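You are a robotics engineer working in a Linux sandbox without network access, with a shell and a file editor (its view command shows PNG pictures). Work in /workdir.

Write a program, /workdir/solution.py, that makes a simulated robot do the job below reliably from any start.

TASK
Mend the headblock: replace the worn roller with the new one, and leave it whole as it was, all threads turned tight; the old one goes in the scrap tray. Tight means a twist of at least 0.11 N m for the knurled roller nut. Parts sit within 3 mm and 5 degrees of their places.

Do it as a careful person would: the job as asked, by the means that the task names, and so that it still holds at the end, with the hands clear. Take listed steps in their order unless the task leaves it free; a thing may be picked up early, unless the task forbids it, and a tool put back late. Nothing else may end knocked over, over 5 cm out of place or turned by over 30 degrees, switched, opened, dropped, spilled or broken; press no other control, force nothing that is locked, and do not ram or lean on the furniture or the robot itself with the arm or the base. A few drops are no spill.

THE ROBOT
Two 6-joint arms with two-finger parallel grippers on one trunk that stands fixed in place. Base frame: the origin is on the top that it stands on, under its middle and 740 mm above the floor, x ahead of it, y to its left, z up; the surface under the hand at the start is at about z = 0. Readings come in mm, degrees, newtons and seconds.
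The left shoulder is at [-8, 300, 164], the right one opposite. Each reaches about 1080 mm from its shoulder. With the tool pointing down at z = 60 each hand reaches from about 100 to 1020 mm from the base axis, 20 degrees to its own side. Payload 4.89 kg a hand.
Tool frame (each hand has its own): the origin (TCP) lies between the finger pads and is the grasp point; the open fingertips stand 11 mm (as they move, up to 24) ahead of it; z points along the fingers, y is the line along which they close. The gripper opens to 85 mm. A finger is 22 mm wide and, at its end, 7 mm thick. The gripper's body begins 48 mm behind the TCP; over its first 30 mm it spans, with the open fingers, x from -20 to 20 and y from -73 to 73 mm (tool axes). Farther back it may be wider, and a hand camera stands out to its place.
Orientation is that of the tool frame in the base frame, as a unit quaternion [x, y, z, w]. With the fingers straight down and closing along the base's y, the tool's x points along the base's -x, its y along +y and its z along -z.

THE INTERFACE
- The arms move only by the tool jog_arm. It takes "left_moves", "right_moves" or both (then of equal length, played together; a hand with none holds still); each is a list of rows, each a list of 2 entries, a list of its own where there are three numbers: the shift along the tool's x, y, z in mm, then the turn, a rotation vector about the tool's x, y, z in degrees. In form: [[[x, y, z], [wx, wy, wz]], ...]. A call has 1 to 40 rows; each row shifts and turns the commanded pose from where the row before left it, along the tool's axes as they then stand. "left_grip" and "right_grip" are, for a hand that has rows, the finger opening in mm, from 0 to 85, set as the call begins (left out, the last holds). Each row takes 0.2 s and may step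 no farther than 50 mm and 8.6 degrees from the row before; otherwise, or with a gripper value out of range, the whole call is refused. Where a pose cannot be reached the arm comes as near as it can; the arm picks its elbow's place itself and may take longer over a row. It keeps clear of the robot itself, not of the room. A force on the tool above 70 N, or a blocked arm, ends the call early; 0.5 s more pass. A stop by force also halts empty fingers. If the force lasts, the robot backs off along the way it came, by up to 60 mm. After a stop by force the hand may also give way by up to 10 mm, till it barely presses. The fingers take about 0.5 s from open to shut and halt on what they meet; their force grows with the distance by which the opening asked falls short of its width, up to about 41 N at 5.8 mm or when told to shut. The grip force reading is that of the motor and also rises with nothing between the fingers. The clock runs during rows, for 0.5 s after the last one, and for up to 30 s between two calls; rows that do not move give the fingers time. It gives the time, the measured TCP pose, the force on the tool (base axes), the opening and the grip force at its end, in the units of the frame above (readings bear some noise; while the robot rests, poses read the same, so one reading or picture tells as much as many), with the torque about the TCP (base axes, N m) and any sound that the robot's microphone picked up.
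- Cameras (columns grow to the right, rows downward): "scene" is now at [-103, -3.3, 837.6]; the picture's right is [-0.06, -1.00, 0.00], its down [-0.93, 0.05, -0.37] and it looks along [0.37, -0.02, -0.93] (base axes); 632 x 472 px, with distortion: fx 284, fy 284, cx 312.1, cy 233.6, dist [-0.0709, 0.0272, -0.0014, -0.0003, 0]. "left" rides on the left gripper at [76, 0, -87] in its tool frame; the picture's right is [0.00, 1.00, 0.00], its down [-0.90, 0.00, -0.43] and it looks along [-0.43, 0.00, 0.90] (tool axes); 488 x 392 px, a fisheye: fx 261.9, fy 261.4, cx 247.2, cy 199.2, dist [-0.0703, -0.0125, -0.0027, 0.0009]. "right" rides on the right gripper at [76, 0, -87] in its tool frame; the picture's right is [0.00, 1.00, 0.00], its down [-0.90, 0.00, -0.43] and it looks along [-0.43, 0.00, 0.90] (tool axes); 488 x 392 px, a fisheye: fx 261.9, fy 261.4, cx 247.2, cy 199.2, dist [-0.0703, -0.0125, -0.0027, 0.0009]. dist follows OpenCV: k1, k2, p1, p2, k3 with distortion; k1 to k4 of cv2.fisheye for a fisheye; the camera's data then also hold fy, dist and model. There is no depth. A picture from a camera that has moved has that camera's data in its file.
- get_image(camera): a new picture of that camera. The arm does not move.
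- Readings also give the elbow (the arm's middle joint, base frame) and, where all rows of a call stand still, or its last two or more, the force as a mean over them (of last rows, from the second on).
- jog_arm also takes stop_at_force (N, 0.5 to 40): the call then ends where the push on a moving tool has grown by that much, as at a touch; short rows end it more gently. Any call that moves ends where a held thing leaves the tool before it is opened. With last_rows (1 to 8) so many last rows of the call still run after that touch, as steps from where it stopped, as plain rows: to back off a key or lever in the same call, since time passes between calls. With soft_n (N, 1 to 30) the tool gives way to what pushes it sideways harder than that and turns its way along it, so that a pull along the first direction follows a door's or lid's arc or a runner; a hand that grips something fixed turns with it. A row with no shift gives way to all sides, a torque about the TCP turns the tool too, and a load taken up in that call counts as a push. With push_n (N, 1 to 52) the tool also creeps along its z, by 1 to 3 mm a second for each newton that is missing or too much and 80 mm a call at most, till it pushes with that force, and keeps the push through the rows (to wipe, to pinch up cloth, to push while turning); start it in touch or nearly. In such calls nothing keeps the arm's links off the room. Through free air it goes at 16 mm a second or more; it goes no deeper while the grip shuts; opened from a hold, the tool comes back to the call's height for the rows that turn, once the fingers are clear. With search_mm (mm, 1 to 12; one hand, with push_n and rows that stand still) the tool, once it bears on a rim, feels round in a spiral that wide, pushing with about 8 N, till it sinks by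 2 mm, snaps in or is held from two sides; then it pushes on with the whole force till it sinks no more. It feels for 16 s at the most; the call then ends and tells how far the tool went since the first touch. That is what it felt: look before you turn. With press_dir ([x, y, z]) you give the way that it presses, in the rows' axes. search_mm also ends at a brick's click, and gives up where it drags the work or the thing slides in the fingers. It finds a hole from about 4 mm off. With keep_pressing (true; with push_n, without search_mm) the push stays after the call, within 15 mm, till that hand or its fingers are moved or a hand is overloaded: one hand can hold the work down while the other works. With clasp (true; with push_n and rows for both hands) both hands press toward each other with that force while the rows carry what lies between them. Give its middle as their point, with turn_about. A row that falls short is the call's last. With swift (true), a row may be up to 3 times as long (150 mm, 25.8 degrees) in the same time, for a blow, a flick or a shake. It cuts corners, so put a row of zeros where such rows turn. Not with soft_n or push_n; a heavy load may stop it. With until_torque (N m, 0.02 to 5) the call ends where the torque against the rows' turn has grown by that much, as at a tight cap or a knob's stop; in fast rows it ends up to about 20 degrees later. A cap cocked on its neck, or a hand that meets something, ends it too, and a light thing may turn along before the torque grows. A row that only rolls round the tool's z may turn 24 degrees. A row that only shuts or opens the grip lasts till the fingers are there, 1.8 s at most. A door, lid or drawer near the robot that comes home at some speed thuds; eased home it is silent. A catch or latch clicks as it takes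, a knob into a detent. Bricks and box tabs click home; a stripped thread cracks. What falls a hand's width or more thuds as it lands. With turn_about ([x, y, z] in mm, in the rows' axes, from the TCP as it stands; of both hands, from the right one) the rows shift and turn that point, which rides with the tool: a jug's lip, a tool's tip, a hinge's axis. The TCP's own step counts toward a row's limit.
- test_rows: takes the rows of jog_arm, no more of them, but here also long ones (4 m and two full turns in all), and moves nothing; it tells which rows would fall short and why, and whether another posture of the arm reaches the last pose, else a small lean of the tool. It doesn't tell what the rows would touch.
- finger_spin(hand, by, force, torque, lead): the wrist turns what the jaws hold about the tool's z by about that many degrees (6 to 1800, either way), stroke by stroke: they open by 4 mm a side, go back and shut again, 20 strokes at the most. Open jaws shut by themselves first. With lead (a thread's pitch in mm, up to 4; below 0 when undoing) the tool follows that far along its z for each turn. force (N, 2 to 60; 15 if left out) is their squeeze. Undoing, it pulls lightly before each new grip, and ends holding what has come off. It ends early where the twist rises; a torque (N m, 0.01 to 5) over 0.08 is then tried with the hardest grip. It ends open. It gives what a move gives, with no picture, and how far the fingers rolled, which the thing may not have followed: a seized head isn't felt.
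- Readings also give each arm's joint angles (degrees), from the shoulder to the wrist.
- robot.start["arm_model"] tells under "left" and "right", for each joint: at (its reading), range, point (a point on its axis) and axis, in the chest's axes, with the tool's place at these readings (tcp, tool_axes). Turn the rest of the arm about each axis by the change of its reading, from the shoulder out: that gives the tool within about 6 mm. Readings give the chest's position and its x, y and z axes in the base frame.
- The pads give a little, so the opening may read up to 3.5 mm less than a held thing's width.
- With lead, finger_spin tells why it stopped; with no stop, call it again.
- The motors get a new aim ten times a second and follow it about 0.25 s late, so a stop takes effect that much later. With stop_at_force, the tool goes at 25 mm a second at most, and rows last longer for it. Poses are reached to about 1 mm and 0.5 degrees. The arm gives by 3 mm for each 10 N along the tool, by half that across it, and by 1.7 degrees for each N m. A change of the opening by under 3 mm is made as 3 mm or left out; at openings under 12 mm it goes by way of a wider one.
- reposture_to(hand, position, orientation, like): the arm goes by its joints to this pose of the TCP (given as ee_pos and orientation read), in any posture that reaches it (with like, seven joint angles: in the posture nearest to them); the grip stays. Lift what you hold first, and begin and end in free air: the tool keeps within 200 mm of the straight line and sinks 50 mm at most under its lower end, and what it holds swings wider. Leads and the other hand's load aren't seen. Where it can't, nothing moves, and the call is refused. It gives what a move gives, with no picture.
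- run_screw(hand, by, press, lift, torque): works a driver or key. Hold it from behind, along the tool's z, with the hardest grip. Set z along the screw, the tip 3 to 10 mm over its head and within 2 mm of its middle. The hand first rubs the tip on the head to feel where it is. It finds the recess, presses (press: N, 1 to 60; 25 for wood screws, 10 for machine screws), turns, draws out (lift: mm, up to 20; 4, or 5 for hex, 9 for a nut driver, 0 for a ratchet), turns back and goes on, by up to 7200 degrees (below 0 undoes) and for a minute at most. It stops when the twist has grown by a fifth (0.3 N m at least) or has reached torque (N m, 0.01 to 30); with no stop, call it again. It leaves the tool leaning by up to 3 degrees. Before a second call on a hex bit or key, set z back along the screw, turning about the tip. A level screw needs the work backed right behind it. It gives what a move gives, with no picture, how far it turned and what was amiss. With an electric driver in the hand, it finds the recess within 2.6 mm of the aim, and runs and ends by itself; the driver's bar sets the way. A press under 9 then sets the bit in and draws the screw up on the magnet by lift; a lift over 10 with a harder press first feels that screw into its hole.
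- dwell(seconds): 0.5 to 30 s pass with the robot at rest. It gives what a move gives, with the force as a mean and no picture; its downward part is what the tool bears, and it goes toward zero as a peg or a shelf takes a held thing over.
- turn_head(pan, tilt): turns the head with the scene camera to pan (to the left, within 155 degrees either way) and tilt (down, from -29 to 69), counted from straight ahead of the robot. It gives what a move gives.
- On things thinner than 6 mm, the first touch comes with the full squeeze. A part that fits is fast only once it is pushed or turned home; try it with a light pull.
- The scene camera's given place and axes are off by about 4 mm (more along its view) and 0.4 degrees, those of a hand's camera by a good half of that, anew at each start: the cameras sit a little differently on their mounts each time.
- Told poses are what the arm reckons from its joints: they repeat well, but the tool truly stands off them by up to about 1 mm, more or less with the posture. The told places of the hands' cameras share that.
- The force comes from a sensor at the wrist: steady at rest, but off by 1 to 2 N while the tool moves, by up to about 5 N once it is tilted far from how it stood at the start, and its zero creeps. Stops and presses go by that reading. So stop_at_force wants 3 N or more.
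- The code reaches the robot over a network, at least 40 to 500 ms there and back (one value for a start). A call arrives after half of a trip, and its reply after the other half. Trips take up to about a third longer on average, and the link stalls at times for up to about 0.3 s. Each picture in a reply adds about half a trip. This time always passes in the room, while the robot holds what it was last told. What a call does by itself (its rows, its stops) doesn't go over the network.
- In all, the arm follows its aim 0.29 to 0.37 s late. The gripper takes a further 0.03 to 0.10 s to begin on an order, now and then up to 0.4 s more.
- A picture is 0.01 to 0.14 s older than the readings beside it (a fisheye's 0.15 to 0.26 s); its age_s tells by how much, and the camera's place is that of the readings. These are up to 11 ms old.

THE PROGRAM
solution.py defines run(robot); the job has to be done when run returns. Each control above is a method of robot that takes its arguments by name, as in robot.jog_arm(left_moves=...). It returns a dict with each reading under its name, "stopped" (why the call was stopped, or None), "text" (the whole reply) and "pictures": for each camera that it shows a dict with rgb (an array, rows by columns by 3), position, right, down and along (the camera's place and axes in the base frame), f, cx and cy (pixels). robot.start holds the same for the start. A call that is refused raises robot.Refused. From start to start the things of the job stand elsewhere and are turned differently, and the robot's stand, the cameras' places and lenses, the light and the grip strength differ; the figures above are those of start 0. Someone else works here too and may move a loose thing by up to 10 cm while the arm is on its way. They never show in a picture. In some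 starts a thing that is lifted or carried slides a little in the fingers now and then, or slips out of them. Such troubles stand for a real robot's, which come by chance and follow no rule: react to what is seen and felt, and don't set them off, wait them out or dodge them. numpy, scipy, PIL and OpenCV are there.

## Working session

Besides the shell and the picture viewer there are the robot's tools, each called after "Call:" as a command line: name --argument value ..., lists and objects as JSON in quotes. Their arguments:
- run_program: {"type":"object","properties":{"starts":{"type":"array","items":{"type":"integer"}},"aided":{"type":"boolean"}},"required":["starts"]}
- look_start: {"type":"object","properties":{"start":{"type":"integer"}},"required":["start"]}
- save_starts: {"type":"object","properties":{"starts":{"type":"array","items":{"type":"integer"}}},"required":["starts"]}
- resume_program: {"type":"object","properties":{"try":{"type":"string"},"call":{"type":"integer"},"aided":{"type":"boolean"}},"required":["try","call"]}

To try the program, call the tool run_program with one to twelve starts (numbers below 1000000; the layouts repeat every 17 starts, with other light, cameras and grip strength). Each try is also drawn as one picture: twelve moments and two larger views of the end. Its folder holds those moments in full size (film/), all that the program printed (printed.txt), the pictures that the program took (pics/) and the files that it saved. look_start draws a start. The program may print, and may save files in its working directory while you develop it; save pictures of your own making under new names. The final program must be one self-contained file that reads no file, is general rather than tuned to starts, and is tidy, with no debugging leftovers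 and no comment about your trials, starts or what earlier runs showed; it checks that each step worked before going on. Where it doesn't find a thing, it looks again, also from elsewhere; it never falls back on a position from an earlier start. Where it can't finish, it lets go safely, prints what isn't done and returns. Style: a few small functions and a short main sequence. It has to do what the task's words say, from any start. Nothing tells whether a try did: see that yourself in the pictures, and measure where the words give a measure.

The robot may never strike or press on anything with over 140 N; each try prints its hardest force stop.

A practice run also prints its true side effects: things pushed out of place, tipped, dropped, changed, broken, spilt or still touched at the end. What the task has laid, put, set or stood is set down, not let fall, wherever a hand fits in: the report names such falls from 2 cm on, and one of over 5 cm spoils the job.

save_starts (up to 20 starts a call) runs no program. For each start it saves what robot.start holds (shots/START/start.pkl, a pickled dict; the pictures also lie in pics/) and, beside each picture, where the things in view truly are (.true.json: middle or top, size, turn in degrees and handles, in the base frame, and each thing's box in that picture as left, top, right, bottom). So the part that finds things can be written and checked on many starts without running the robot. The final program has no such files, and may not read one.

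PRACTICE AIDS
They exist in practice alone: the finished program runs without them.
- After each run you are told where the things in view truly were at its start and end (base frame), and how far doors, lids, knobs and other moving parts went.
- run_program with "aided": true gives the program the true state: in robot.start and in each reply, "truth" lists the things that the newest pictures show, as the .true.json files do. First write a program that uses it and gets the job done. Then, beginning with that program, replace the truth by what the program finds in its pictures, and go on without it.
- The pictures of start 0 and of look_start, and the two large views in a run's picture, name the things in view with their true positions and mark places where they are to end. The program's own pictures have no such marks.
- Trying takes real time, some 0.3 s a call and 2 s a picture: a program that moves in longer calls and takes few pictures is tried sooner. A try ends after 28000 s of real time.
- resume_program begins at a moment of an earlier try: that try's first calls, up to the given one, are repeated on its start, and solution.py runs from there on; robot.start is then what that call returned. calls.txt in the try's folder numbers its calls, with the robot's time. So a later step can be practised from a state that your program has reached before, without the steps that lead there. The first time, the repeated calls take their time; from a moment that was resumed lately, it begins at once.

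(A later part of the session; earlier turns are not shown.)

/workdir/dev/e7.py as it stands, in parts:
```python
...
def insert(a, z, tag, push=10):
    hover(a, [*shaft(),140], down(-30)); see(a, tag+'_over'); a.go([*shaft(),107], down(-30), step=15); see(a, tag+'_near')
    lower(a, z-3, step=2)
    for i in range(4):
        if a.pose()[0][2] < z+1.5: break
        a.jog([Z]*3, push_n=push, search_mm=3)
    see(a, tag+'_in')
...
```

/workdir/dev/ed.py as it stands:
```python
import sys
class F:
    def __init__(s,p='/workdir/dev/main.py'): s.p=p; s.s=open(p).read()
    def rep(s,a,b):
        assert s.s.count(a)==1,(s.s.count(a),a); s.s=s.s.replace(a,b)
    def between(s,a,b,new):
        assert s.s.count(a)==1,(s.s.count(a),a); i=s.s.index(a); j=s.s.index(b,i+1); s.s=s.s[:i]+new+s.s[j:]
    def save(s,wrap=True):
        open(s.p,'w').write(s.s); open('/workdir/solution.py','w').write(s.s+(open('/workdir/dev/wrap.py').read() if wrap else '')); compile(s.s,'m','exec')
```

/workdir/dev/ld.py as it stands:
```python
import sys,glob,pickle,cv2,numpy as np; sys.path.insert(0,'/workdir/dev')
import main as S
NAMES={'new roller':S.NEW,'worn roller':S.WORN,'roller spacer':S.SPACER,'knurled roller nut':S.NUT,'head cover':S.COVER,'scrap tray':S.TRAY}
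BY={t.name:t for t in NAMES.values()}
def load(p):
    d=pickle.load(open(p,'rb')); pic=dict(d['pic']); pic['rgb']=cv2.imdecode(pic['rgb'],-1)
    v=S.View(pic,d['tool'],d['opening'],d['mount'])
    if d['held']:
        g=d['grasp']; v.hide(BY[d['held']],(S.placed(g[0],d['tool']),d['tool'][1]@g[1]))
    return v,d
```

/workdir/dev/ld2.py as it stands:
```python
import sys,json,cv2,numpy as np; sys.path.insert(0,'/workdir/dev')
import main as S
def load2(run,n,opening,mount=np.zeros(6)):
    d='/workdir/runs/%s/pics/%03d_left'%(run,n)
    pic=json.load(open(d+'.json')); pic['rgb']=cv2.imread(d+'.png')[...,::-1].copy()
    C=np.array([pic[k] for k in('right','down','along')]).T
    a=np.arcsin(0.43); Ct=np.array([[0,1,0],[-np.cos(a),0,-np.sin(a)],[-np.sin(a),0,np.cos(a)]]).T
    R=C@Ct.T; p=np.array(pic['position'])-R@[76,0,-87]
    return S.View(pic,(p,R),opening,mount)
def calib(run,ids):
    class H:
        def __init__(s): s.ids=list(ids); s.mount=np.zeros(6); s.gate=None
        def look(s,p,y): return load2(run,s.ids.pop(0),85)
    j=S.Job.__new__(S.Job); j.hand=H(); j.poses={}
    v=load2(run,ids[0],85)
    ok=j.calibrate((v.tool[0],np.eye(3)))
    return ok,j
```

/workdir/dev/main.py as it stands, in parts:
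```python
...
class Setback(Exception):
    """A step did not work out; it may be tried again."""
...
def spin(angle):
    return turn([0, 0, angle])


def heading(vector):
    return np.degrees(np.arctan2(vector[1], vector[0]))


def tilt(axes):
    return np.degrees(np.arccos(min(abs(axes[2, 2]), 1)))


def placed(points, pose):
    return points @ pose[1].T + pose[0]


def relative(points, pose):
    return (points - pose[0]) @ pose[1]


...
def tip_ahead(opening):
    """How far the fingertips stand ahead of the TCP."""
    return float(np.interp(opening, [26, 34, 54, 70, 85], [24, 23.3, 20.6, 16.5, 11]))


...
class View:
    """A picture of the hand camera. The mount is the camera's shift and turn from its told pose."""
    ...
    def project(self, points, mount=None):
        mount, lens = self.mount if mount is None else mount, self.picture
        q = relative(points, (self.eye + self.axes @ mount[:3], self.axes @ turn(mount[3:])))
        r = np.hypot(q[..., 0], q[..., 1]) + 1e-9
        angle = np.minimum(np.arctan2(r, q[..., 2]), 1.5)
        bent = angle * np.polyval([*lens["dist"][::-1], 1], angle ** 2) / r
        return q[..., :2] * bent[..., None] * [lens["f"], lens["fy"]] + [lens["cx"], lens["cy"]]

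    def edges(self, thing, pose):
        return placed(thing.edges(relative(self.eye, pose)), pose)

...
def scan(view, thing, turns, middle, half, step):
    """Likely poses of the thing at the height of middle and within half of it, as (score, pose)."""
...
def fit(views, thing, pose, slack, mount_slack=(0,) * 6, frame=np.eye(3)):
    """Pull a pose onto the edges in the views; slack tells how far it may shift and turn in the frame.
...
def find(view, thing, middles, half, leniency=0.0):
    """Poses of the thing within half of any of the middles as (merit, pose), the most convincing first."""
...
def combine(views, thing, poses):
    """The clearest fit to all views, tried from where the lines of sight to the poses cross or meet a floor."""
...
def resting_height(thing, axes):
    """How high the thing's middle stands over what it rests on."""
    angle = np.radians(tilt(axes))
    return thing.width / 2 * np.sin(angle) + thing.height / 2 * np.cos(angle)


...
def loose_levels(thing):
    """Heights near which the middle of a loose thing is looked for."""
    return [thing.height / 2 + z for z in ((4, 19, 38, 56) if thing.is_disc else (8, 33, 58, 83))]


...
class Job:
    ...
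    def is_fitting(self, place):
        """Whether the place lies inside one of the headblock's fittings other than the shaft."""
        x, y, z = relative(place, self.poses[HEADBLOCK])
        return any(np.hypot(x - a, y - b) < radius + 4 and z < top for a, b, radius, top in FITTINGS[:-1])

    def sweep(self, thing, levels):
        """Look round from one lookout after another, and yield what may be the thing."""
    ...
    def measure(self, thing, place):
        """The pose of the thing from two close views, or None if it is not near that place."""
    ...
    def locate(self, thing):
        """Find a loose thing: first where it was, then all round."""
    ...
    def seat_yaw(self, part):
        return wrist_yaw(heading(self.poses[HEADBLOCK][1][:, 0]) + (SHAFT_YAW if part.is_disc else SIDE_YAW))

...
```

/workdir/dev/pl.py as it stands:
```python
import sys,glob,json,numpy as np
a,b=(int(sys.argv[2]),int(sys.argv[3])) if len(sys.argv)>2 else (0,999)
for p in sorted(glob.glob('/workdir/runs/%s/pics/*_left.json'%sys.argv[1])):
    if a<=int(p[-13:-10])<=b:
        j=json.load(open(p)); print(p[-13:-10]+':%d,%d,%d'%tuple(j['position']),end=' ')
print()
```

View /workdir/runs/022_start116/film.png

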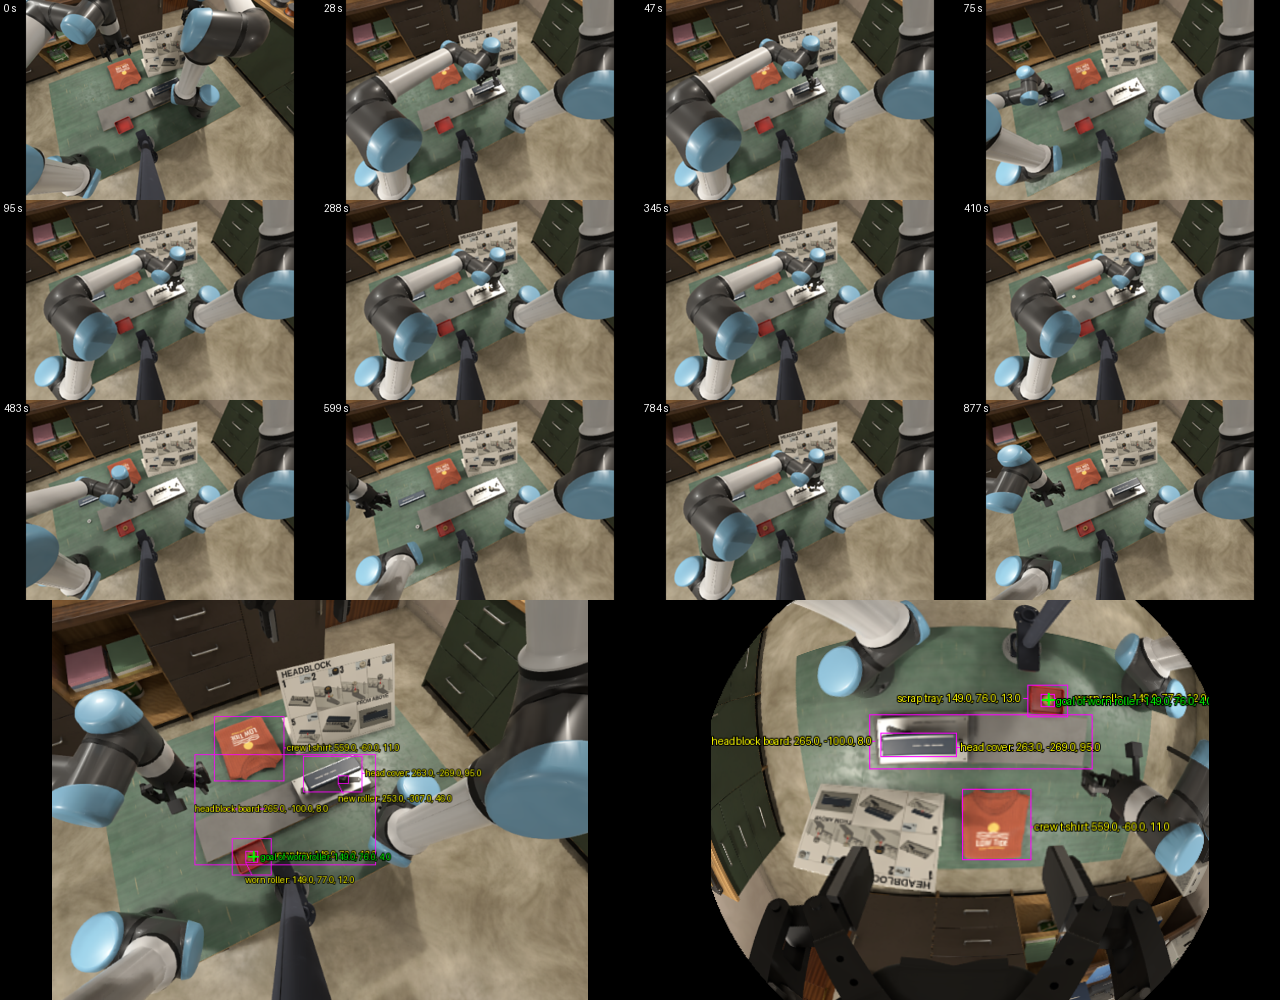

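```bash
cd /workdir && sed -n '160,180p' runs/022_start120/calls.txt | tr '\n' ';'; python3 dev/pl.py 022_start120 180 220; python3 - <<'E'
import sys,glob; sys.path.insert(0,'/workdir/dev')
from ld2 import *
np.set_printoptions(precision=1,suppress=True)
run='022_start120'
ok,j=calib(run,(8,10,13)); m=j.hand.mount; T=S.COVER
ims=[]
ids=[int(p[-12:-9]) for p in sorted(glob.glob('/workdir/runs/%s/pics/*_left.png'%run))]; a,b=ids[-4:-2]
views,poses=[],[]; place=load2(run,b,39,m).tool[0]*[1,1,0]+[0,0,8]
for n in (a,b):
    v=load2(run,n,39,m); views.append(v)
    found=S.find(v,T,[place]+[[*place[:2],z] for z in S.loose_levels(T) if not poses],45)
    print(n,[(round(float(s),2),p[0],round(S.tilt(p[1]))) for s,p in found])
    poses.append(found[0][1]); place=poses[-1][0]
c,p=S.combine(views,T,poses); print('->',c,p[0],S.heading(p[1][:,0]))
def draw(v,p):
    im=cv2.resize(v.picture['rgb'][...,::-1],None,fx=2,fy=2)
    for q in v.project(v.edges(T,p).mean(1)): cv2.circle(im,tuple(((q+.25)*2).astype(int)),1,(0,0,255),-1)
    return im[:620,250:750]
ims=[draw(v,p) for v in views]
v=load2(run,194,54,m); tool=v.tool
base=tool[0]+tool[1][:,2]*(S.tip_ahead(54)-6); ax=S.spin(S.heading(tool[1][:,1]))
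for dx in (-9,-6,-3,0,3,6,9):
    c,q,_=S.fit([v],T,(base+dx*tool[1][:,0],ax),(3,2,0,0,4,1),frame=tool[1]); print(dx,round(c,2),S.relative(q[0],tool),round(S.tilt(q[1]),1))
    if dx==0: ims.append(draw(v,q))
cv2.imwrite('v/a.png',np.hstack(ims))
E
```

```text
160 734.2 s jog_arm;161 736.9 s jog_arm;162 738.8 s jog_arm;163 741.3 s jog_arm;164 746.9 s jog_arm;165 747.1 s get_image;166 749.2 s jog_arm;167 751.8 s jog_arm;168 754.1 s jog_arm;169 760.2 s jog_arm;170 764.9 s jog_arm;171 782.3 s jog_arm;172 784.2 s jog_arm;173 786.3 s jog_arm;174 788.2 s jog_arm;175 789.2 s jog_arm;176 789.5 s get_image;177 790.8 s jog_arm;178 791.9 s jog_arm;179 796.1 s jog_arm;181:133,-168,226 184:473,301,227 186:404,341,226 194:151,-92,251 206:207,-93,251 
184 [(0.81, array([406.2, 266.4,   9. ]), 1)]
186 [(0.75, array([405.8, 266.8,  10.3]), 1)]
-> 0.7535585042464363 [405.8 266.9   8. ] -0.009604515182579515
-9 0.64 [-7.3  0.  14.6] 0.0
-6 0.64 [-7.2  0.  14.6] 0.0
-3 0.65 [-3.3 -0.  14.6] 0.0
0 0.68 [-0.8 -0.  14.6] 0.2
3 0.64 [ 3.9 -0.  14.6] 0.2
6 0.61 [ 6.6 -0.  14.6] 0.1
9 0.61 [ 6.6 -0.  14.6] 0.1
```

View /workdir/v/a.png

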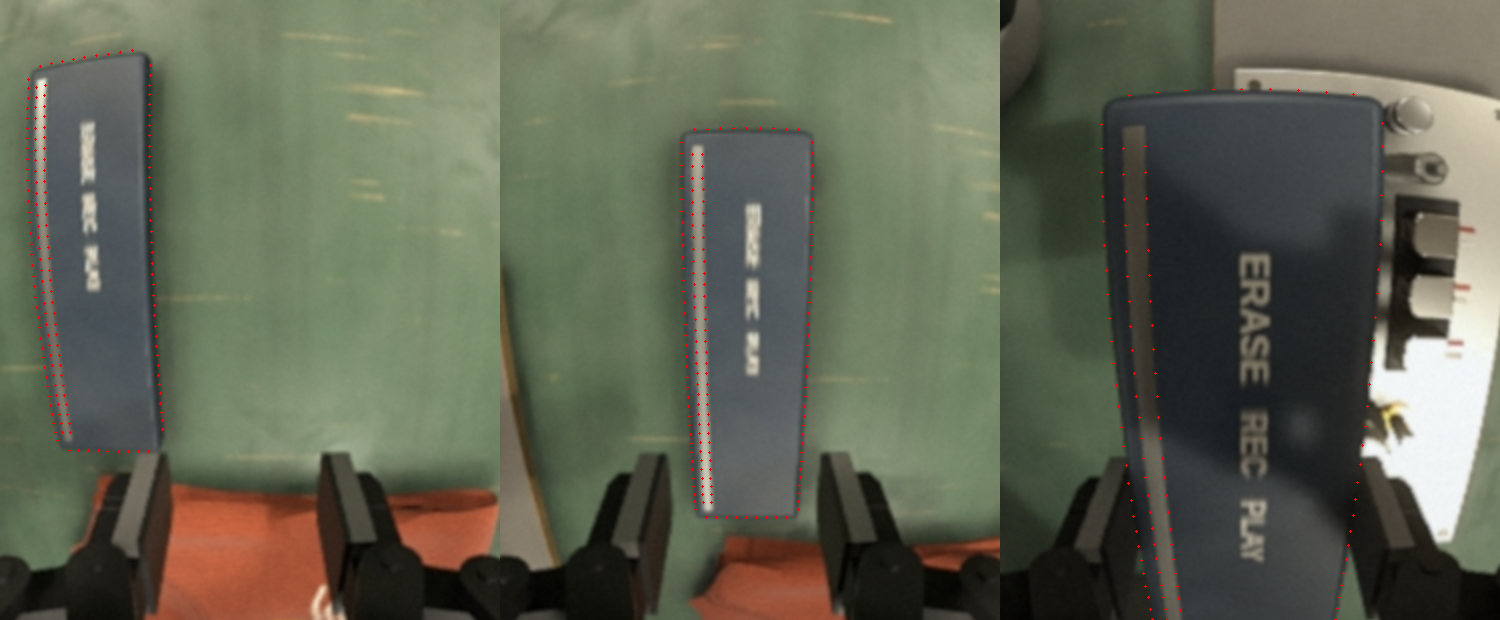

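```bash
cd /workdir && python3 - <<'E'
import sys; sys.path.insert(0,'/workdir/dev')
from ed import F
f=F()
f.rep('''from functools import partial
''','''from functools import partial
from itertools import chain
''')
f.rep('''    def sweep(self, thing, levels):''','''    def sweep(self, thing, levels, leniency=0.0):''')
f.rep('''leniency=0.08 * thing.is_disc)''','''leniency + 0.08 * thing.is_disc)''')
f.rep('''    def measure(self, thing, place):''','''    def measure(self, thing, place, leniency):''')
f.rep('''found = find(views[-1], thing, middles, 45)''','''found = find(views[-1], thing, middles, 45, leniency + 0.05 * len(poses))''')
f.rep('''        return pose if clarity > 0.8 * thing.clarity and -4 < pose[0][2] - resting_height(thing, pose[1]) < 95 else None
''','''        is_clear = clarity > 0.8 * (thing.clarity - leniency)
        return pose if is_clear and -4 < pose[0][2] - resting_height(thing, pose[1]) < 95 else None
''')
f.between('''    def locate(self, thing):''','''    def seat_yaw(self, part):''','''    def locate(self, thing):
        """Find a loose thing: first where it was, then all round, then once more with a fainter outline allowed."""
        for leniency in (0.0, 0.1):
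            last = [self.poses[thing]] if thing in self.poses else []
            others = (pose for pose in self.sweep(thing, loose_levels(thing), leniency) if not self.is_fitting(pose[0]))
            for place, _ in chain(last, others):
                pose = self.measure(thing, place, leniency)
                if pose is not None:
                    self.poses[thing] = pose
                    return pose
        raise Setback(f"the {thing.name} is nowhere to be seen")

''')
f.save()
E
awk 'length>120 {print NR": "length}' dev/main.py
for d in runs/01[36]_*; do awk '/== step snap_on/{s=1} s&&/search/{n++} END{printf "%s:%d ", substr(FILENAME,15,2), n}' $d/log.txt; done; echo; for d in runs/02[012]_*; do python3 - $d <<'E'
import sys
L=[l.split() for l in open(sys.argv[1]+'/calls.txt') if l[0].isdigit()]
g=[i for i,l in enumerate(L) if l[3]=='get_image']
print(sys.argv[1][-3:],[round(float(L[i][1])-float(L[i-1][1])) for i in range(g[-2]+1,g[-1])],end=' ')
E
done
```

```text
34:0 35:0 36:1 38:0 39:0 40:0 41:0 43:0 44:5 45:9 46:0 48:0 35:0 38:0 54:0 58:0 59:0 64:0 66:3 67:0 
102 [2, 2, 3, 2, 2, 2, 1] 103 [2, 2, 3, 2, 2, 2, 1] 104 [2, 2, 3, 2, 2, 2, 1] 105 [2, 2, 3, 2, 2, 2, 1] 106 [2, 2, 3, 2, 2, 2, 1] 107 [2, 2, 3, 2, 2, 2, 1] 108 [2, 2, 3, 2, 2, 2, 1] 109 [2, 2, 3, 2, 2, 2, 1] 110 [2, 2, 3, 2, 2, 2, 1] 111 [2, 2, 3, 2, 2, 2, 1] 112 [2, 2, 3, 2, 2, 2, 1] 113 [2, 1, 3, 2, 2, 2, 1] 114 [2, 2, 3, 2, 2, 2, 1] 115 [2, 2, 3, 2, 2, 2, 1] 116 [2, 2, 4, 2, 2, 2, 1] 117 [2, 2, 3, 2, 2, 2, 1] 118 [2, 2, 3, 2, 2, 2, 1] 119 [2, 2, 3, 2, 2, 2, 1] 120 [2, 3, 2, 6, 5, 17, 2, 2, 2, 1] 121 [2, 2, 3, 2, 2, 2, 1] 122 [2, 2, 6, 2, 2, 2, 1] 
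```

Call:
run_program --starts '[120,122]' --aided true

```text
start 120: the program ran to its end; ended at 772 s after 177 calls; force stops 0; side effects: none; picture: runs/023_start120/film.png
truly, at the start (base frame, mm): new roller middle [165.0, 58.0, 23.0], turned -92.0 degrees; head cover middle [213.0, -170.0, 95.0], turned -90.0 degrees; worn roller middle [203.0, -208.0, 46.0], turned -90.0 degrees; scrap tray top [215.0, 245.0, 19.0], turned -90.0 degrees; crew t-shirt middle [509.0, 40.0, 11.0], its own corners (two of the hem, then the upper outer ends) [[389.0, 16.0, 11.0], [389.0, 83.0, 8.0], [480.0, 112.0, 9.0], [477.0, -33.0, 11.0]], the middle of its top edge [385.0, 39.0, 7.0], 26% lying open; headblock leaflet middle [493.0, -324.0, 133.0], turned -95.0 degrees; headblock board middle [215.0, 0.0, 8.0], turned -90.0 degrees; headblock middle [215.0, -170.0, 56.0], turned -90.0 degrees; scrap tray middle [215.0, 245.0, 28.0], turned -90.0 degrees
truly, at the end (base frame, mm): new roller middle [201.0, -207.0, 46.0], turned -64.0 degrees; head cover middle [212.0, -170.0, 95.0], turned -91.0 degrees; worn roller middle [214.0, 244.0, 27.0], turned -109.0 degrees; scrap tray top [215.0, 245.0, 19.0], turned -90.0 degrees; scrap tray middle [215.0, 245.0, 28.0], turned -90.0 degrees; headblock board middle [215.0, 0.0, 8.0], turned -90.0 degrees; crew t-shirt middle [509.0, 40.0, 11.0], its own corners (two of the hem, then the upper outer ends) [[389.0, 16.0, 11.0], [389.0, 83.0, 8.0], [480.0, 112.0, 9.0], [477.0, -33.0, 11.0]], the middle of its top edge [385.0, 39.0, 7.0], 26% lying open; headblock middle [214.0, -170.0, 56.0], turned -91.0 degrees
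The headblock is mended.

start 122: the program ran to its end; ended at 805 s after 194 calls; force stops 0; side effects: none; picture: runs/023_start122/film.png
truly, at the start (base frame, mm): new roller middle [121.0, 148.0, 17.0], turned -97.0 degrees; roller spacer middle [203.0, -208.0, 59.0], turned -90.0 degrees; knurled roller nut middle [203.0, -208.0, 70.0], turned -90.0 degrees; head cover middle [213.0, -170.0, 95.0], turned -90.0 degrees; worn roller middle [203.0, -208.0, 46.0], turned -90.0 degrees; scrap tray top [243.0, 142.0, 19.0], turned -37.0 degrees; crew t-shirt middle [509.0, 40.0, 11.0], its own corners (two of the hem, then the upper outer ends) [[389.0, 16.0, 11.0], [389.0, 83.0, 8.0], [480.0, 112.0, 9.0], [477.0, -33.0, 11.0]], the middle of its top edge [385.0, 39.0, 7.0], 26% lying open; headblock leaflet middle [502.0, -336.0, 133.0], turned -72.0 degrees; headblock middle [215.0, -170.0, 56.0], turned -90.0 degrees
truly, at the end (base frame, mm): new roller middle [201.0, -207.0, 46.0], turned -139.0 degrees; roller spacer middle [201.0, -208.0, 59.0], turned -105.0 degrees; knurled roller nut middle [202.0, -207.0, 70.0], turned -116.0 degrees; head cover middle [212.0, -169.0, 95.0], turned -91.0 degrees; worn roller middle [241.0, 145.0, 27.0], turned -150.0 degrees; scrap tray top [243.0, 142.0, 19.0], turned -37.0 degrees; scrap tray middle [243.0, 142.0, 28.0], turned -37.0 degrees; headblock board middle [215.0, 0.0, 8.0], turned -90.0 degrees; crew t-shirt middle [509.0, 40.0, 11.0], its own corners (two of the hem, then the upper outer ends) [[389.0, 16.0, 11.0], [389.0, 83.0, 8.0], [480.0, 112.0, 9.0], [477.0, -33.0, 11.0]], the middle of its top edge [385.0, 39.0, 7.0], 26% lying open; headblock middle [214.0, -169.0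, 56.0], turned -91.0 degrees
The headblock is mended.
```

```bash
cd /workdir && awk '/== step snap_on/{s=1} s' runs/023_start120/log.txt | tail -19 | cut -c1-170; for r in 013_start44 013_start45 016_start66; do echo $r; awk '/== step snap_on/{s=1} s' runs/$r/log.txt | grep -E "grasp|search|SETB|aim|stop_a" | cut -c1-210 | tail -14; done
```

```text
  #165 jog t752 149.5,-167.9,167.6 F 1,-0,-1 w54.0 
#166 p38 150,-168,168 yaw -91
    grasp cover q0.66 -0.5,-1.6,15.0 tilt 0.4 
    fit aim headblock q0.84 212.4,-169.2,33.2 tilt 0.0 hd -0.6 err -1.6,0.8,-22.8 T0 
  #167 jog t754 213.2,-168.7,138.9 F 1,-1,-1 w54.0 
  #168 jog t756 211.7,-168.5,123.4 F 1,-1,-1 w54.0 stop_a=7
  #169 jog t758 212.0,-169.3,112.7 F 0,-1,-1 w54.0 stop_a=6 stopped in row 10 (left hand): the force on the tool changed by as much as was asked; the commanded pose now l
  #170 jog t760 211.8,-169.5,109.8 F -7,5,29 w54.0 push_n=30 heard: snap
  #171 jog t762 211.9,-169.5,109.8 F 1,-1,-0 w67.3 left_g=67
  #172 jog t764 211.5,-168.1,152.1 F 1,-1,-0 w67.3 
  #173 jog t765 210.3,-169.2,164.7 F 0,-1,-1 w67.3 
#174 p39 210,-169,165 yaw -91
    fit sight_headblock covered headblock q0.76 211.7,-169.5,33.2 tilt 0.0 hd -0.6 err -2.3,0.5,-22.8 T0 
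    fit confirm_seated cover q0.78 209.9,-169.6,95.4 tilt 0.2 hd -0.6 err -2.1,0.4,0.4 T0 
== step withdraw at call 174
  #175 jog t767 210.4,-169.2,164.8 F 0,-1,-1 w67.3 left_g=67.3
  #176 jog t768 210.4,-169.2,164.8 F 0,-1,-1 w67.3 
  #177 jog t772 276.6,130.0,275.3 F 1,-1,-0 w67.3 
cpu 32 pics 39
013_start44
  #183 jog t768 212.3,-169.1,114.1 F -2,-0,1 w53.8 push_n=9 search=3 the left tool went since the first touch: [0.6, 0.6, 0.1] stopped in row 3 (left hand): it sank and bears again, or is held from two sides; t
  #184 jog t772 211.8,-169.8,114.1 F -0,0,0 w53.8 push_n=9 search=3 the left tool went since the first touch: [-0.5, -0.5, 0.1] stopped in row 3 (left hand): it sank and bears again, or is held from two sides; 
  #185 jog t777 212.2,-169.1,114.1 F 0,-1,1 w53.8 push_n=9 search=3 the left tool went since the first touch: [0.2, 0.7, 0.1] stopped in row 3 (left hand): it sank and bears again, or is held from two sides; th
  #186 jog t782 212.3,-169.7,114.1 F -0,0,2 w53.8 push_n=9 search=3 the left tool went since the first touch: [0.3, -0.5, 0.0] stopped in row 3 (left hand): it sank and bears again, or is held from two sides; t
!! SETBACK the cover does not go on
    grasp cover q0.69 -0.0,-1.0,14.7 tilt 3.4 
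  #191 jog t796 393.3,429.9,37.1 F -0,0,-0 w53.8 stop_a=7
  #192 jog t799 393.6,430.0,25.6 F -0,-0,0 w53.8 stop_a=6 stopped in row 11 (left hand): the force on the tool changed by as much as was asked; the commanded pose now lies on the row's line, as far along as t
  #204 jog t824 391.8,429.1,34.9 F -0,-0,0 w67.5 stop_a=7
  #205 jog t827 392.3,429.1,22.1 F -0,0,-0 w67.5 stop_a=6
    grasp cover q0.66 0.2,-0.9,14.2 tilt 0.4 
    fit aim headblock q0.79 213.1,-169.4,33.2 tilt 0.0 hd -0.8 err -0.9,-0.4,-22.8 T0 
  #211 jog t840 212.6,-169.5,122.2 F 0,-0,-0 w53.8 stop_a=7
  #212 jog t843 212.1,-169.8,110.4 F -0,-1,2 w53.8 stop_a=6 stopped in row 11 (left hand): the force on the tool changed by as much as was asked; the commanded pose now lies on the row's line, as far along as t
013_start45
!! SETBACK the cover has slid in the fingers
    grasp cover q0.51 -0.9,2.4,14.8 tilt 0.3 SLID
  #198 jog t866 401.6,272.3,35.8 F 0,0,-1 w54.1 stop_a=7
  #199 jog t868 401.9,272.2,32.2 F 0,1,0 w54.1 stop_a=6 stopped in row 5 (left hand): the force on the tool changed by as much as was asked; the commanded pose now lies on the row's line, as far along as th
  #210 jog t894 402.9,273.2,34.6 F 0,0,-1 w67.2 stop_a=7
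  #211 jog t897 402.1,271.9,22.7 F 0,0,-1 w67.2 stop_a=6
    grasp cover q0.59 2.0,1.9,14.9 tilt 4.9 
    fit aim headblock q0.78 214.4,-167.0,33.2 tilt 0.0 hd -0.5 err 0.4,1.0,-22.8 T0 
  #217 jog t912 210.2,-169.3,123.8 F 1,1,1 w54.1 stop_a=7
  #218 jog t913 210.3,-169.2,123.8 F 1,0,-1 w54.1 stop_a=6 stopped in row 4 (left hand): the force on the tool changed by as much as was asked; the commanded pose now lies on the row's line, as far along as th
  #219 jog t920 212.1,-168.2,118.1 F -0,1,-1 w54.1 push_n=9 search=3 the left tool went since the first touch: [1.8, 0.8, -5.6] stopped in row 3 (left hand): it sank and bears again, or is held from two sides; 
  #220 jog t938 211.9,-166.2,114.4 F -4,4,5 w54.1 push_n=9 search=3 the left tool went since the first touch: [-0.3, 2.4, -2.0]
  #221 jog t955 214.6,-161.7,113.4 F -0,-12,5 w56.8 push_n=9 search=3 the left tool went since the first touch: [2.7, 4.5, -1.2]
  #222 jog t960 214.7,-162.1,112.7 F -0,1,0 w56.8 push_n=9 search=3 the left tool went since the first touch: [0.1, -0.7, -0.3] stopped in row 3 (left hand): it sank and bears again, or is held from two sides; 
016_start66
  #173 jog t742 404.6,268.8,34.3 F 0,0,2 w66.8 stop_a=7
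  #174 jog t744 404.3,268.6,21.9 F 0,0,1 w66.8 stop_a=6
    grasp cover q0.54 -1.4,-0.2,14.4 tilt 2.1 
    fit aim headblock q0.80 213.1,-167.9,33.2 tilt 0.0 hd -0.3 err -0.9,1.1,-22.8 T0 
  #180 jog t757 211.0,-165.9,123.6 F 0,0,5 w54.1 stop_a=7
  #181 jog t758 211.1,-166.6,122.9 F 0,-1,1 w54.1 stop_a=6 stopped in row 4 (left hand): the force on the tool changed by as much as was asked; the commanded pose now lies on the row's line, as far along as th
  #182 jog t762 212.6,-167.1,115.6 F 0,0,2 w54.1 push_n=9 search=3 the left tool went since the first touch: [1.4, -1.2, -7.7] stopped in row 3 (left hand): it sank and bears again, or is held from two sides; t
  #183 jog t767 212.5,-166.3,115.4 F 1,-1,2 w54.1 push_n=9 search=3 the left tool went since the first touch: [-0.2, 0.9, 0.0] stopped in row 3 (left hand): it sank and bears again, or is held from two sides; t
  #184 jog t785 210.7,-167.8,113.6 F -9,-4,9 w54.9 push_n=9 search=3 the left tool went since the first touch: [-1.7, -1.3, -1.9]
```

```bash
cd /workdir && cat > dev/m6.py <<'E'
import sys,glob,pickle; sys.path.insert(0,'/workdir/dev')
from ld import *
from multiprocessing import Pool
def work(p):
    d=pickle.load(open(p,'rb'))
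    if d['held']!='cover' or 'head cover' not in d['truth']: return None
    pic=dict(d['pic']); pic['rgb']=cv2.imdecode(pic['rgb'],-1); v=S.View(pic,d['tool'],d['opening'],d['mount'])
    T=S.COVER; g=d['grasp']; tool=d['tool']; place,axes=S.placed(g[0],tool),tool[1]@g[1]; t=d['truth']['head cover']
    starts=[(place,axes)]+[q for _,q in S.scan(v,T,[axes],place,8,0.7)[:2]]
    fits=[S.fit([v],T,s,(3,2,0,0,4,1),frame=tool[1]) for s in starts]
    null=S.fit([v],T,starts[0],(0.7,2,0,0,0,1),frame=tool[1])
    def desc(r):
        ax=tool[1].T@r[1][1]; a=ax[:,2]*-np.sign(ax[2,2]); return (round(r[0],2),round(S.relative(r[1][0],tool)[0],1),round(np.degrees(np.arctan2(-a[0],-a[2])),1))
    return p[14:-4],round(S.relative(np.array(t['centre']),tool)[0],1),t['tilt'],round(g[0][0],1),desc(null),[desc(f) for f in fits],tool[0][1]<50
if __name__=='__main__':
    cv2.setNumThreads(1)
    ps=sorted(glob.glob('/workdir/runs/01[2368]_*/p*.pkl')+glob.glob('/workdir/runs/023_*/p*.pkl'))
    with Pool(2) as p: out=[o for o in p.map(work,ps,8) if o]
    pickle.dump(out,open('/workdir/dev/m6.pkl','wb'))
    print(len(out))
    for o in out:
        b=max(o[5])
        if abs(b[1]-o[4][1])>1 or abs(b[2]-o[4][2])>1.2 or o[2]>1: print(o[0],'T',o[1],o[2],'prior',o[3],'null',*o[4],'best',*b,'seat' if o[6] else '')
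    e=np.array([(max(o[5])[1]-o[1],o[4][1]-o[1],o[3]-o[1]) for o in out if o[2]<1]); print(len(e),np.median(e,0),np.percentile(abs(e-np.median(e,0)),[50,90],axis=0))
E
OMP_NUM_THREADS=1 OPENBLAS_NUM_THREADS=1 timeout 575 python3 dev/m6.py
```

```text
61
013_start43/p007 T -0.3 0 prior 0.2 null 0.58 -1.3 -0.1 best 0.64 -0.2 -4.4 
013_start44/p040 T -0.2 0 prior 0.0 null 0.49 0.5 -0.2 best 0.6 0.1 -4.0 seat
013_start45/p036 T -0.5 0 prior -0.4 null 0.58 0.0 -0.1 best 0.62 0.6 -2.8 seat
013_start45/p041 T -0.4 0 prior 0.1 null 0.58 0.3 -0.1 best 0.63 5.4 2.8 seat
013_start45/p042 T -0.4 0 prior 5.4 null 0.44 5.4 2.8 best 0.51 -0.9 -0.3 
013_start45/p046 T 0.8 0 prior 0.7 null 0.31 0.6 -0.0 best 0.59 2.0 -4.9 seat
016_start66/p040 T -1.2 1 prior 0.2 null 0.5 -1.2 0.2 best 0.54 -1.4 2.1 seat
018_start73/p007 T 2.2 0 prior 0.4 null 0.49 0.4 -0.1 best 0.61 -1.7 0.3 
018_start86/p078 T -4.1 0 prior -0.4 null 0.7 -0.2 -0.2 best 0.74 -5.3 -0.1 seat
018_start86/p083 T 1.1 0 prior 0.0 null 0.56 0.6 0.1 best 0.6 -1.7 -2.1 seat
50 [-0.25 -0.15  0.15] [[0.7  0.8  0.75]
 [1.56 1.65 1.77]]
```

```bash
cd /workdir && python3 - <<'E'
import sys,pickle; sys.path.insert(0,'/workdir/dev')
from ld import *
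np.set_printoptions(precision=1,suppress=True)
ims=[]
for p in ('013_start44/p040','013_start45/p046','013_start43/p007','016_start66/p040','013_start45/p041','018_start86/p083'):
    d=pickle.load(open('/workdir/runs/'+p+'.pkl','rb'))
    pic=dict(d['pic']); pic['rgb']=cv2.imdecode(pic['rgb'],-1); v=S.View(pic,d['tool'],d['opening'],d['mount'])
    T=S.COVER; g=d['grasp']; tool=d['tool']; s=S.placed(g[0],tool),tool[1]@g[1]; t=d['truth']['head cover']
    print(p,'true',S.relative(np.array(t['centre']),tool),'prior',g[0],'mount',d['mount'][:3],end=' ')
    for sl in ((0.7,2,0,0,0,1),(2,2,2,0,0,1),(2,2,2,2,0,1),(3,2,2,2,4,1),(3,2,0,0,4,1)):
        c,q,_=S.fit([v],T,s,sl,frame=tool[1]); print('|',round(c,2),S.relative(q[0],tool),round(S.tilt(q[1]),1),end=' ')
        if sl[0]==0.7:
            im=cv2.resize(pic['rgb'][...,::-1],None,fx=2.5,fy=2.5)
            for u in v.project(v.edges(T,q).mean(1)): cv2.circle(im,tuple(((u+.3)*2.5).astype(int)),1,(0,0,255),-1)
            ims.append(im[60:720,410:830])
    print()
cv2.imwrite('v/a.png',np.hstack(ims[:4]))
E
```

```text
013_start44/p040 true [-0.2 -0.4 17.6] prior [ 0.  -0.3 14.7] mount [-1.   1.   1.9] | 0.49 [ 0.5 -1.1 14.7] 0.7 | 0.5 [ 0.  -0.6 12.5] 0.7 | 0.59 [-0.2 -0.4 12.9] 5.9 | 0.62 [ 0.1 -1.  15.9] 5.5 | 0.55 [ 0.1 -1.1 14.7] 2.5 
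013_start45/p046 true [ 0.8  0.3 19.9] prior [ 0.7  0.3 14.9] mount [ 0.5 -0.3 -1.4] | 0.31 [ 0.6  1.2 14.9] 0.0 | 0.81 [ 2.   0.7 20.4] 0.0 | 0.83 [ 2.   0.8 20.5] 2.6 | 0.83 [ 2.   0.8 20.5] 2.6 | 0.59 [ 2.   1.9 14.9] 4.9 
013_start43/p007 true [-0.3 -0.1 20.7] prior [ 0.2  1.8 15. ] mount [-0.7  0.6 -3.5] | 0.58 [-1.3  2.9 15. ] 0.7 | 0.86 [-0.3  1.8 20.8] 0.7 | 0.88 [-0.3  1.9 21. ] 2.9 | 0.88 [-0.3  1.9 21. ] 2.9 | 0.64 [-0.2  2.9 15. ] 4.5 
016_start66/p040 true [-1.2 -1.  20. ] prior [ 0.2  0.2 14.4] mount [-0.7 -1.9 -0.3] | 0.5 [-1.2 -0.2 14.4] 0.7 | 0.52 [-1.5  0.2 12.6] 0.7 | 0.64 [-1.5  0.4 12.8] 6.4 | 0.68 [-1.1 -0.4 16.9] 6.6 | 0.54 [-1.4 -0.2 14.4] 1.9 
013_start45/p041 true [-0.4 -0.4 17.6] prior [ 0.1  0.5 14.8] mount [ 0.5 -0.3 -1.4] | 0.58 [ 0.3  1.4 14.8] 0.3 | 0.78 [ 0.9  0.6 18.1] 0.3 | 0.8 [ 0.9  0.7 18.3] 2.3 | 0.79 [ 0.9  0.7 18.2] 2.3 | 0.62 [ 0.9  1.3 14.8] 3.4 
018_start86/p083 true [ 1.1  0.3 16.9] prior [ 0.   0.  14.5] mount [ 1.9  3.3 -0. ] | 0.56 [ 0.6  2.2 14.5] 0.5 | 0.46 [-1.  -0.4  8.2] 0.5 | 0.5 [-1.3 -0.2  8.6] 4.8 | 0.45 [-1.   1.  13.5] 4.4 | 0.41 [-0.8  1.1 14.5] 4.7 
```

View /workdir/v/a.png

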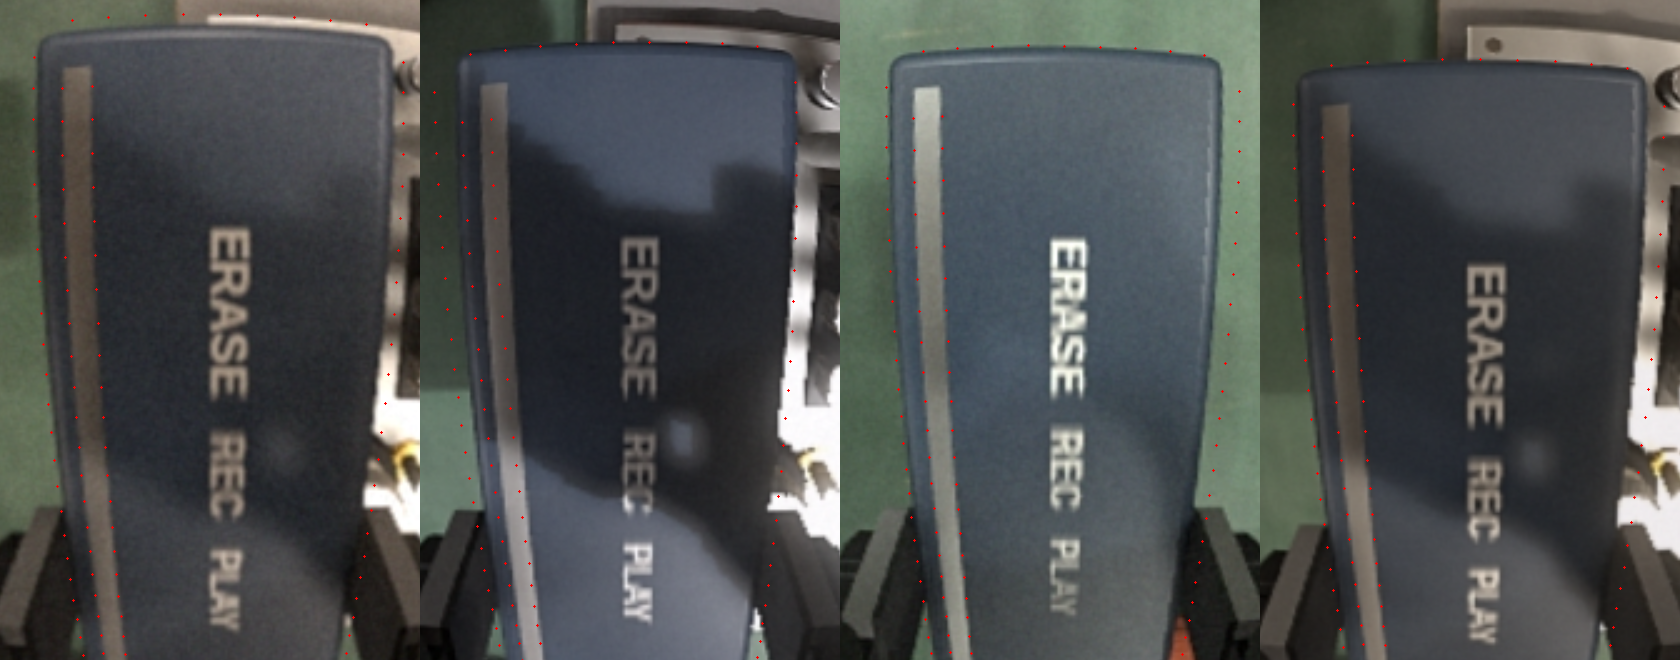

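```bash
cd /workdir && cat > dev/m7.py <<'E'
import sys,glob,pickle; sys.path.insert(0,'/workdir/dev')
from ld import *
from multiprocessing import Pool
TN={v.name:k for k,v in NAMES.items()}
def lean(ax):
    a=ax[:,2]*-np.sign(ax[2,2]); return np.degrees(np.arctan2(-a[0],-a[2]))
def work(p):
    d=pickle.load(open(p,'rb'))
    if not d['held'] or TN[d['held']] not in d['truth']: return None
    pic=dict(d['pic']); pic['rgb']=cv2.imdecode(pic['rgb'],-1); v=S.View(pic,d['tool'],d['opening'],d['mount'])
    T=BY[d['held']]; g=d['grasp']; tool=d['tool']; place,axes=S.placed(g[0],tool),tool[1]@g[1]; t=d['truth'][TN[d['held']]]
    def desc(r): return np.r_[r[0],S.relative(r[1][0],tool),lean(tool[1].T@r[1][1])]
    R={}
    starts=[(place,axes)]+[q for _,q in S.scan(v,T,[axes],place,8,0.7)[:2]]
    R['old']=[desc(S.fit([v],T,s,(3,2,0,0,4,1),frame=tool[1])) for s in starts]
    st=[(place-[0,0,z],axes) for z in (0,3,6)]+starts[1:]
    for k,sl in dict(A=(3,2,2,0,0,1),B=(3,2,2,0,2,1),C=(1,1,2,0,0,1),D=(3,2,1,0,1,1)).items():
        R[k]=[desc(S.fit([v],T,s,sl,frame=tool[1])) for s in st]
    return p[14:-4],d['held'],S.relative(np.array(t['centre']),tool),t['tilt'],g[0],lean(g[1]),R
if __name__=='__main__':
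    cv2.setNumThreads(1)
    ps=sorted(glob.glob('/workdir/runs/01[2368]_*/p*.pkl')+glob.glob('/workdir/runs/023_*/p*.pkl'))
    with Pool(2) as p: out=[o for o in p.map(work,ps,8) if o]
    pickle.dump(out,open('/workdir/dev/m7.pkl','wb')); print(len(out))
E
OMP_NUM_THREADS=1 OPENBLAS_NUM_THREADS=1 timeout 575 python3 dev/m7.py
cat > dev/m8.py <<'E'
import pickle,numpy as np
np.set_printoptions(precision=1,suppress=True)
out=pickle.load(open('/workdir/dev/m7.pkl','rb'))
best=lambda L:max(L,key=lambda r:r[0])
for name in ('cover','nut','spacer','new roller','worn roller'):
    O=[o for o in out if o[1]==name and o[3]<30]
    d=np.array([o[2]-o[4] for o in O]); print(name,len(O),'true-prior med',np.median(d,0),'slid:',[(round(float(x[0])),round(float(x[2])),o[3]) for x,o in zip(d,O) if abs(x[2]-np.median(d[:,2]))>2 or abs(x[0])>3 or o[3]>1])
    for k in O[0][6]:
        e=np.array([np.r_[best(o[6][k])[1:4]-o[2],abs(best(o[6][k])[4])-o[3]] for o in O]); m=np.median(e,0)
        print('   ',k,'bias',m,'p90',np.percentile(abs(e),90,axis=0),'max',abs(e).max(0))
E
python3 dev/m8.py
```

```text
348
cover 61 true-prior med [-0.2  0.   0.1] slid: [(-1, 6, 0), (0, 3, 0), (0, 3, 0), (0, 3, 0), (-1, 3, 0), (0, 3, 0), (-6, 9, 0), (0, 5, 0), (-1, 6, 1), (2, 9, 0), (-4, 1, 0), (1, 2, 0)]
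    old bias [-0.3  0.6 -0.1  0.1] p90 [1.7 2.  2.9 2.1] max [5.7 3.  9.3 4.9]
    A bias [-0.2  0.5 -0.   0.1] p90 [1.7 1.9 0.7 0.8] max [2.1 2.1 3.1 4. ]
    B bias [-0.2  0.5 -0.   0.1] p90 [1.7 1.9 0.6 0.6] max [2.7 2.1 1.3 1. ]
    C bias [-0.2  0.5 -0.   0.1] p90 [1.7 1.9 0.7 0.8] max [2.1 2.1 3.1 4. ]
    D bias [-0.2  0.5 -0.   0.1] p90 [1.7 1.9 0.6 0.6] max [2.2 2.1 3.2 1. ]
nut 52 true-prior med [-0.3 -0.1  0.2] slid: [(-1, 1, 2), (0, 2, 2), (-1, 8, 3), (-1, 0, 2), (0, 3, 1), (-1, 3, 2), (0, 3, 1), (2, 3, 0), (1, 1, 2), (-1, 2, 1)]
    old bias [ 0.3  0.4 -0.2  1.3] p90 [2.4 1.8 2.4 2.4] max [5.  3.  7.9 4.7]
    A bias [ 0.1  0.3 -0.8 -0.2] p90 [2.3 1.8 1.7 1.7] max [3.7 2.3 2.8 3. ]
    B bias [ 0.7  0.4 -1.4  1.6] p90 [2.4 1.8 1.9 2.4] max [3.  2.3 2.3 3. ]
    C bias [ 0.4  0.3 -0.9 -0.2] p90 [2.2 1.7 1.8 1.7] max [3.2 2.3 2.3 3. ]
    D bias [ 0.5  0.3 -1.   0.6] p90 [2.2 1.7 1.8 1.7] max [2.9 2.3 2.3 2.9]
spacer 54 true-prior med [ 0.5 -0.  -0.2] slid: [(0, 2, 0), (-2, -1, 2), (1, -5, 0), (-1, -1, 2), (0, -6, 1)]
    old bias [-0.5  0.4  0.2  0.8] p90 [2.3 2.  1.3 2.1] max [6.4 2.3 6.  5.9]
    A bias [-0.5  0.4  0.3  0. ] p90 [2.3 2.  1.4 0.9] max [3.  2.3 1.9 2. ]
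    B bias [-0.3  0.4 -0.1  0.6] p90 [2.  2.  1.2 1.7] max [3.2 2.3 2.4 2.2]
    C bias [-0.5  0.4  0.1  0. ] p90 [2.2 2.  1.3 0.9] max [4.6 2.3 5.8 2. ]
    D bias [-0.6  0.4  0.1  0.2] p90 [2.2 2.  1.1 1. ] max [5.1 2.3 5.6 1.4]
new roller 25 true-prior med [ 0.4 -0.  -0.1] slid: []
    old bias [-0.8  0.3  0.1  2.8] p90 [2.  1.4 0.6 3.3] max [3.1 2.  1.5 3.9]
    A bias [-1.6  0.2  1.   0.1] p90 [2.7 1.4 1.5 0.9] max [3.6 2.  2.1 1. ]
    B bias [-1.5  0.3  1.   2. ] p90 [2.5 1.4 1.5 2.6] max [3.8 2.  2.2 2.8]
    C bias [-1.5  0.3  0.7  0.1] p90 [2.6 1.4 1.3 0.9] max [3.5 2.  2.3 1. ]
    D bias [-1.7  0.3  1.   1.5] p90 [2.5 1.4 1.5 1.9] max [3.7 2.  2.  2. ]
worn roller 140 true-prior med [ 0.2  0.1 -0.1] slid: [(0, 3, 1), (0, 2, 0), (-2, 3, 0), (3, 1, 2), (-1, 1, 2), (0, 2, 0), (0, 3, 0), (1, 4, 0), (-1, 3, 0), (-1, 4, 0), (1, 0, 8), (0, 3, 8), (1, 1, 10)]
    old bias [-0.2 -0.1  0.1  2.2] p90 [1.8 2.  1.2 3.5] max [2.6 2.6 4.1 5.6]
    A bias [-0.3 -0.1 -0.1  2. ] p90 [1.9 1.9 1.1 2.9] max [3.1 2.6 2.2 5.4]
    B bias [-0.3 -0.1 -0.2  2.3] p90 [1.7 2.  0.9 3.2] max [2.3 2.6 1.3 3.8]
    C bias [-0.2 -0.1 -0.1  2. ] p90 [1.8 1.9 1.  2.9] max [2.9 2.6 2.  5.4]
    D bias [-0.3 -0.1 -0.1  2.1] p90 [1.7 2.  0.9 3. ] max [2.4 2.6 1.4 3.7]
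```

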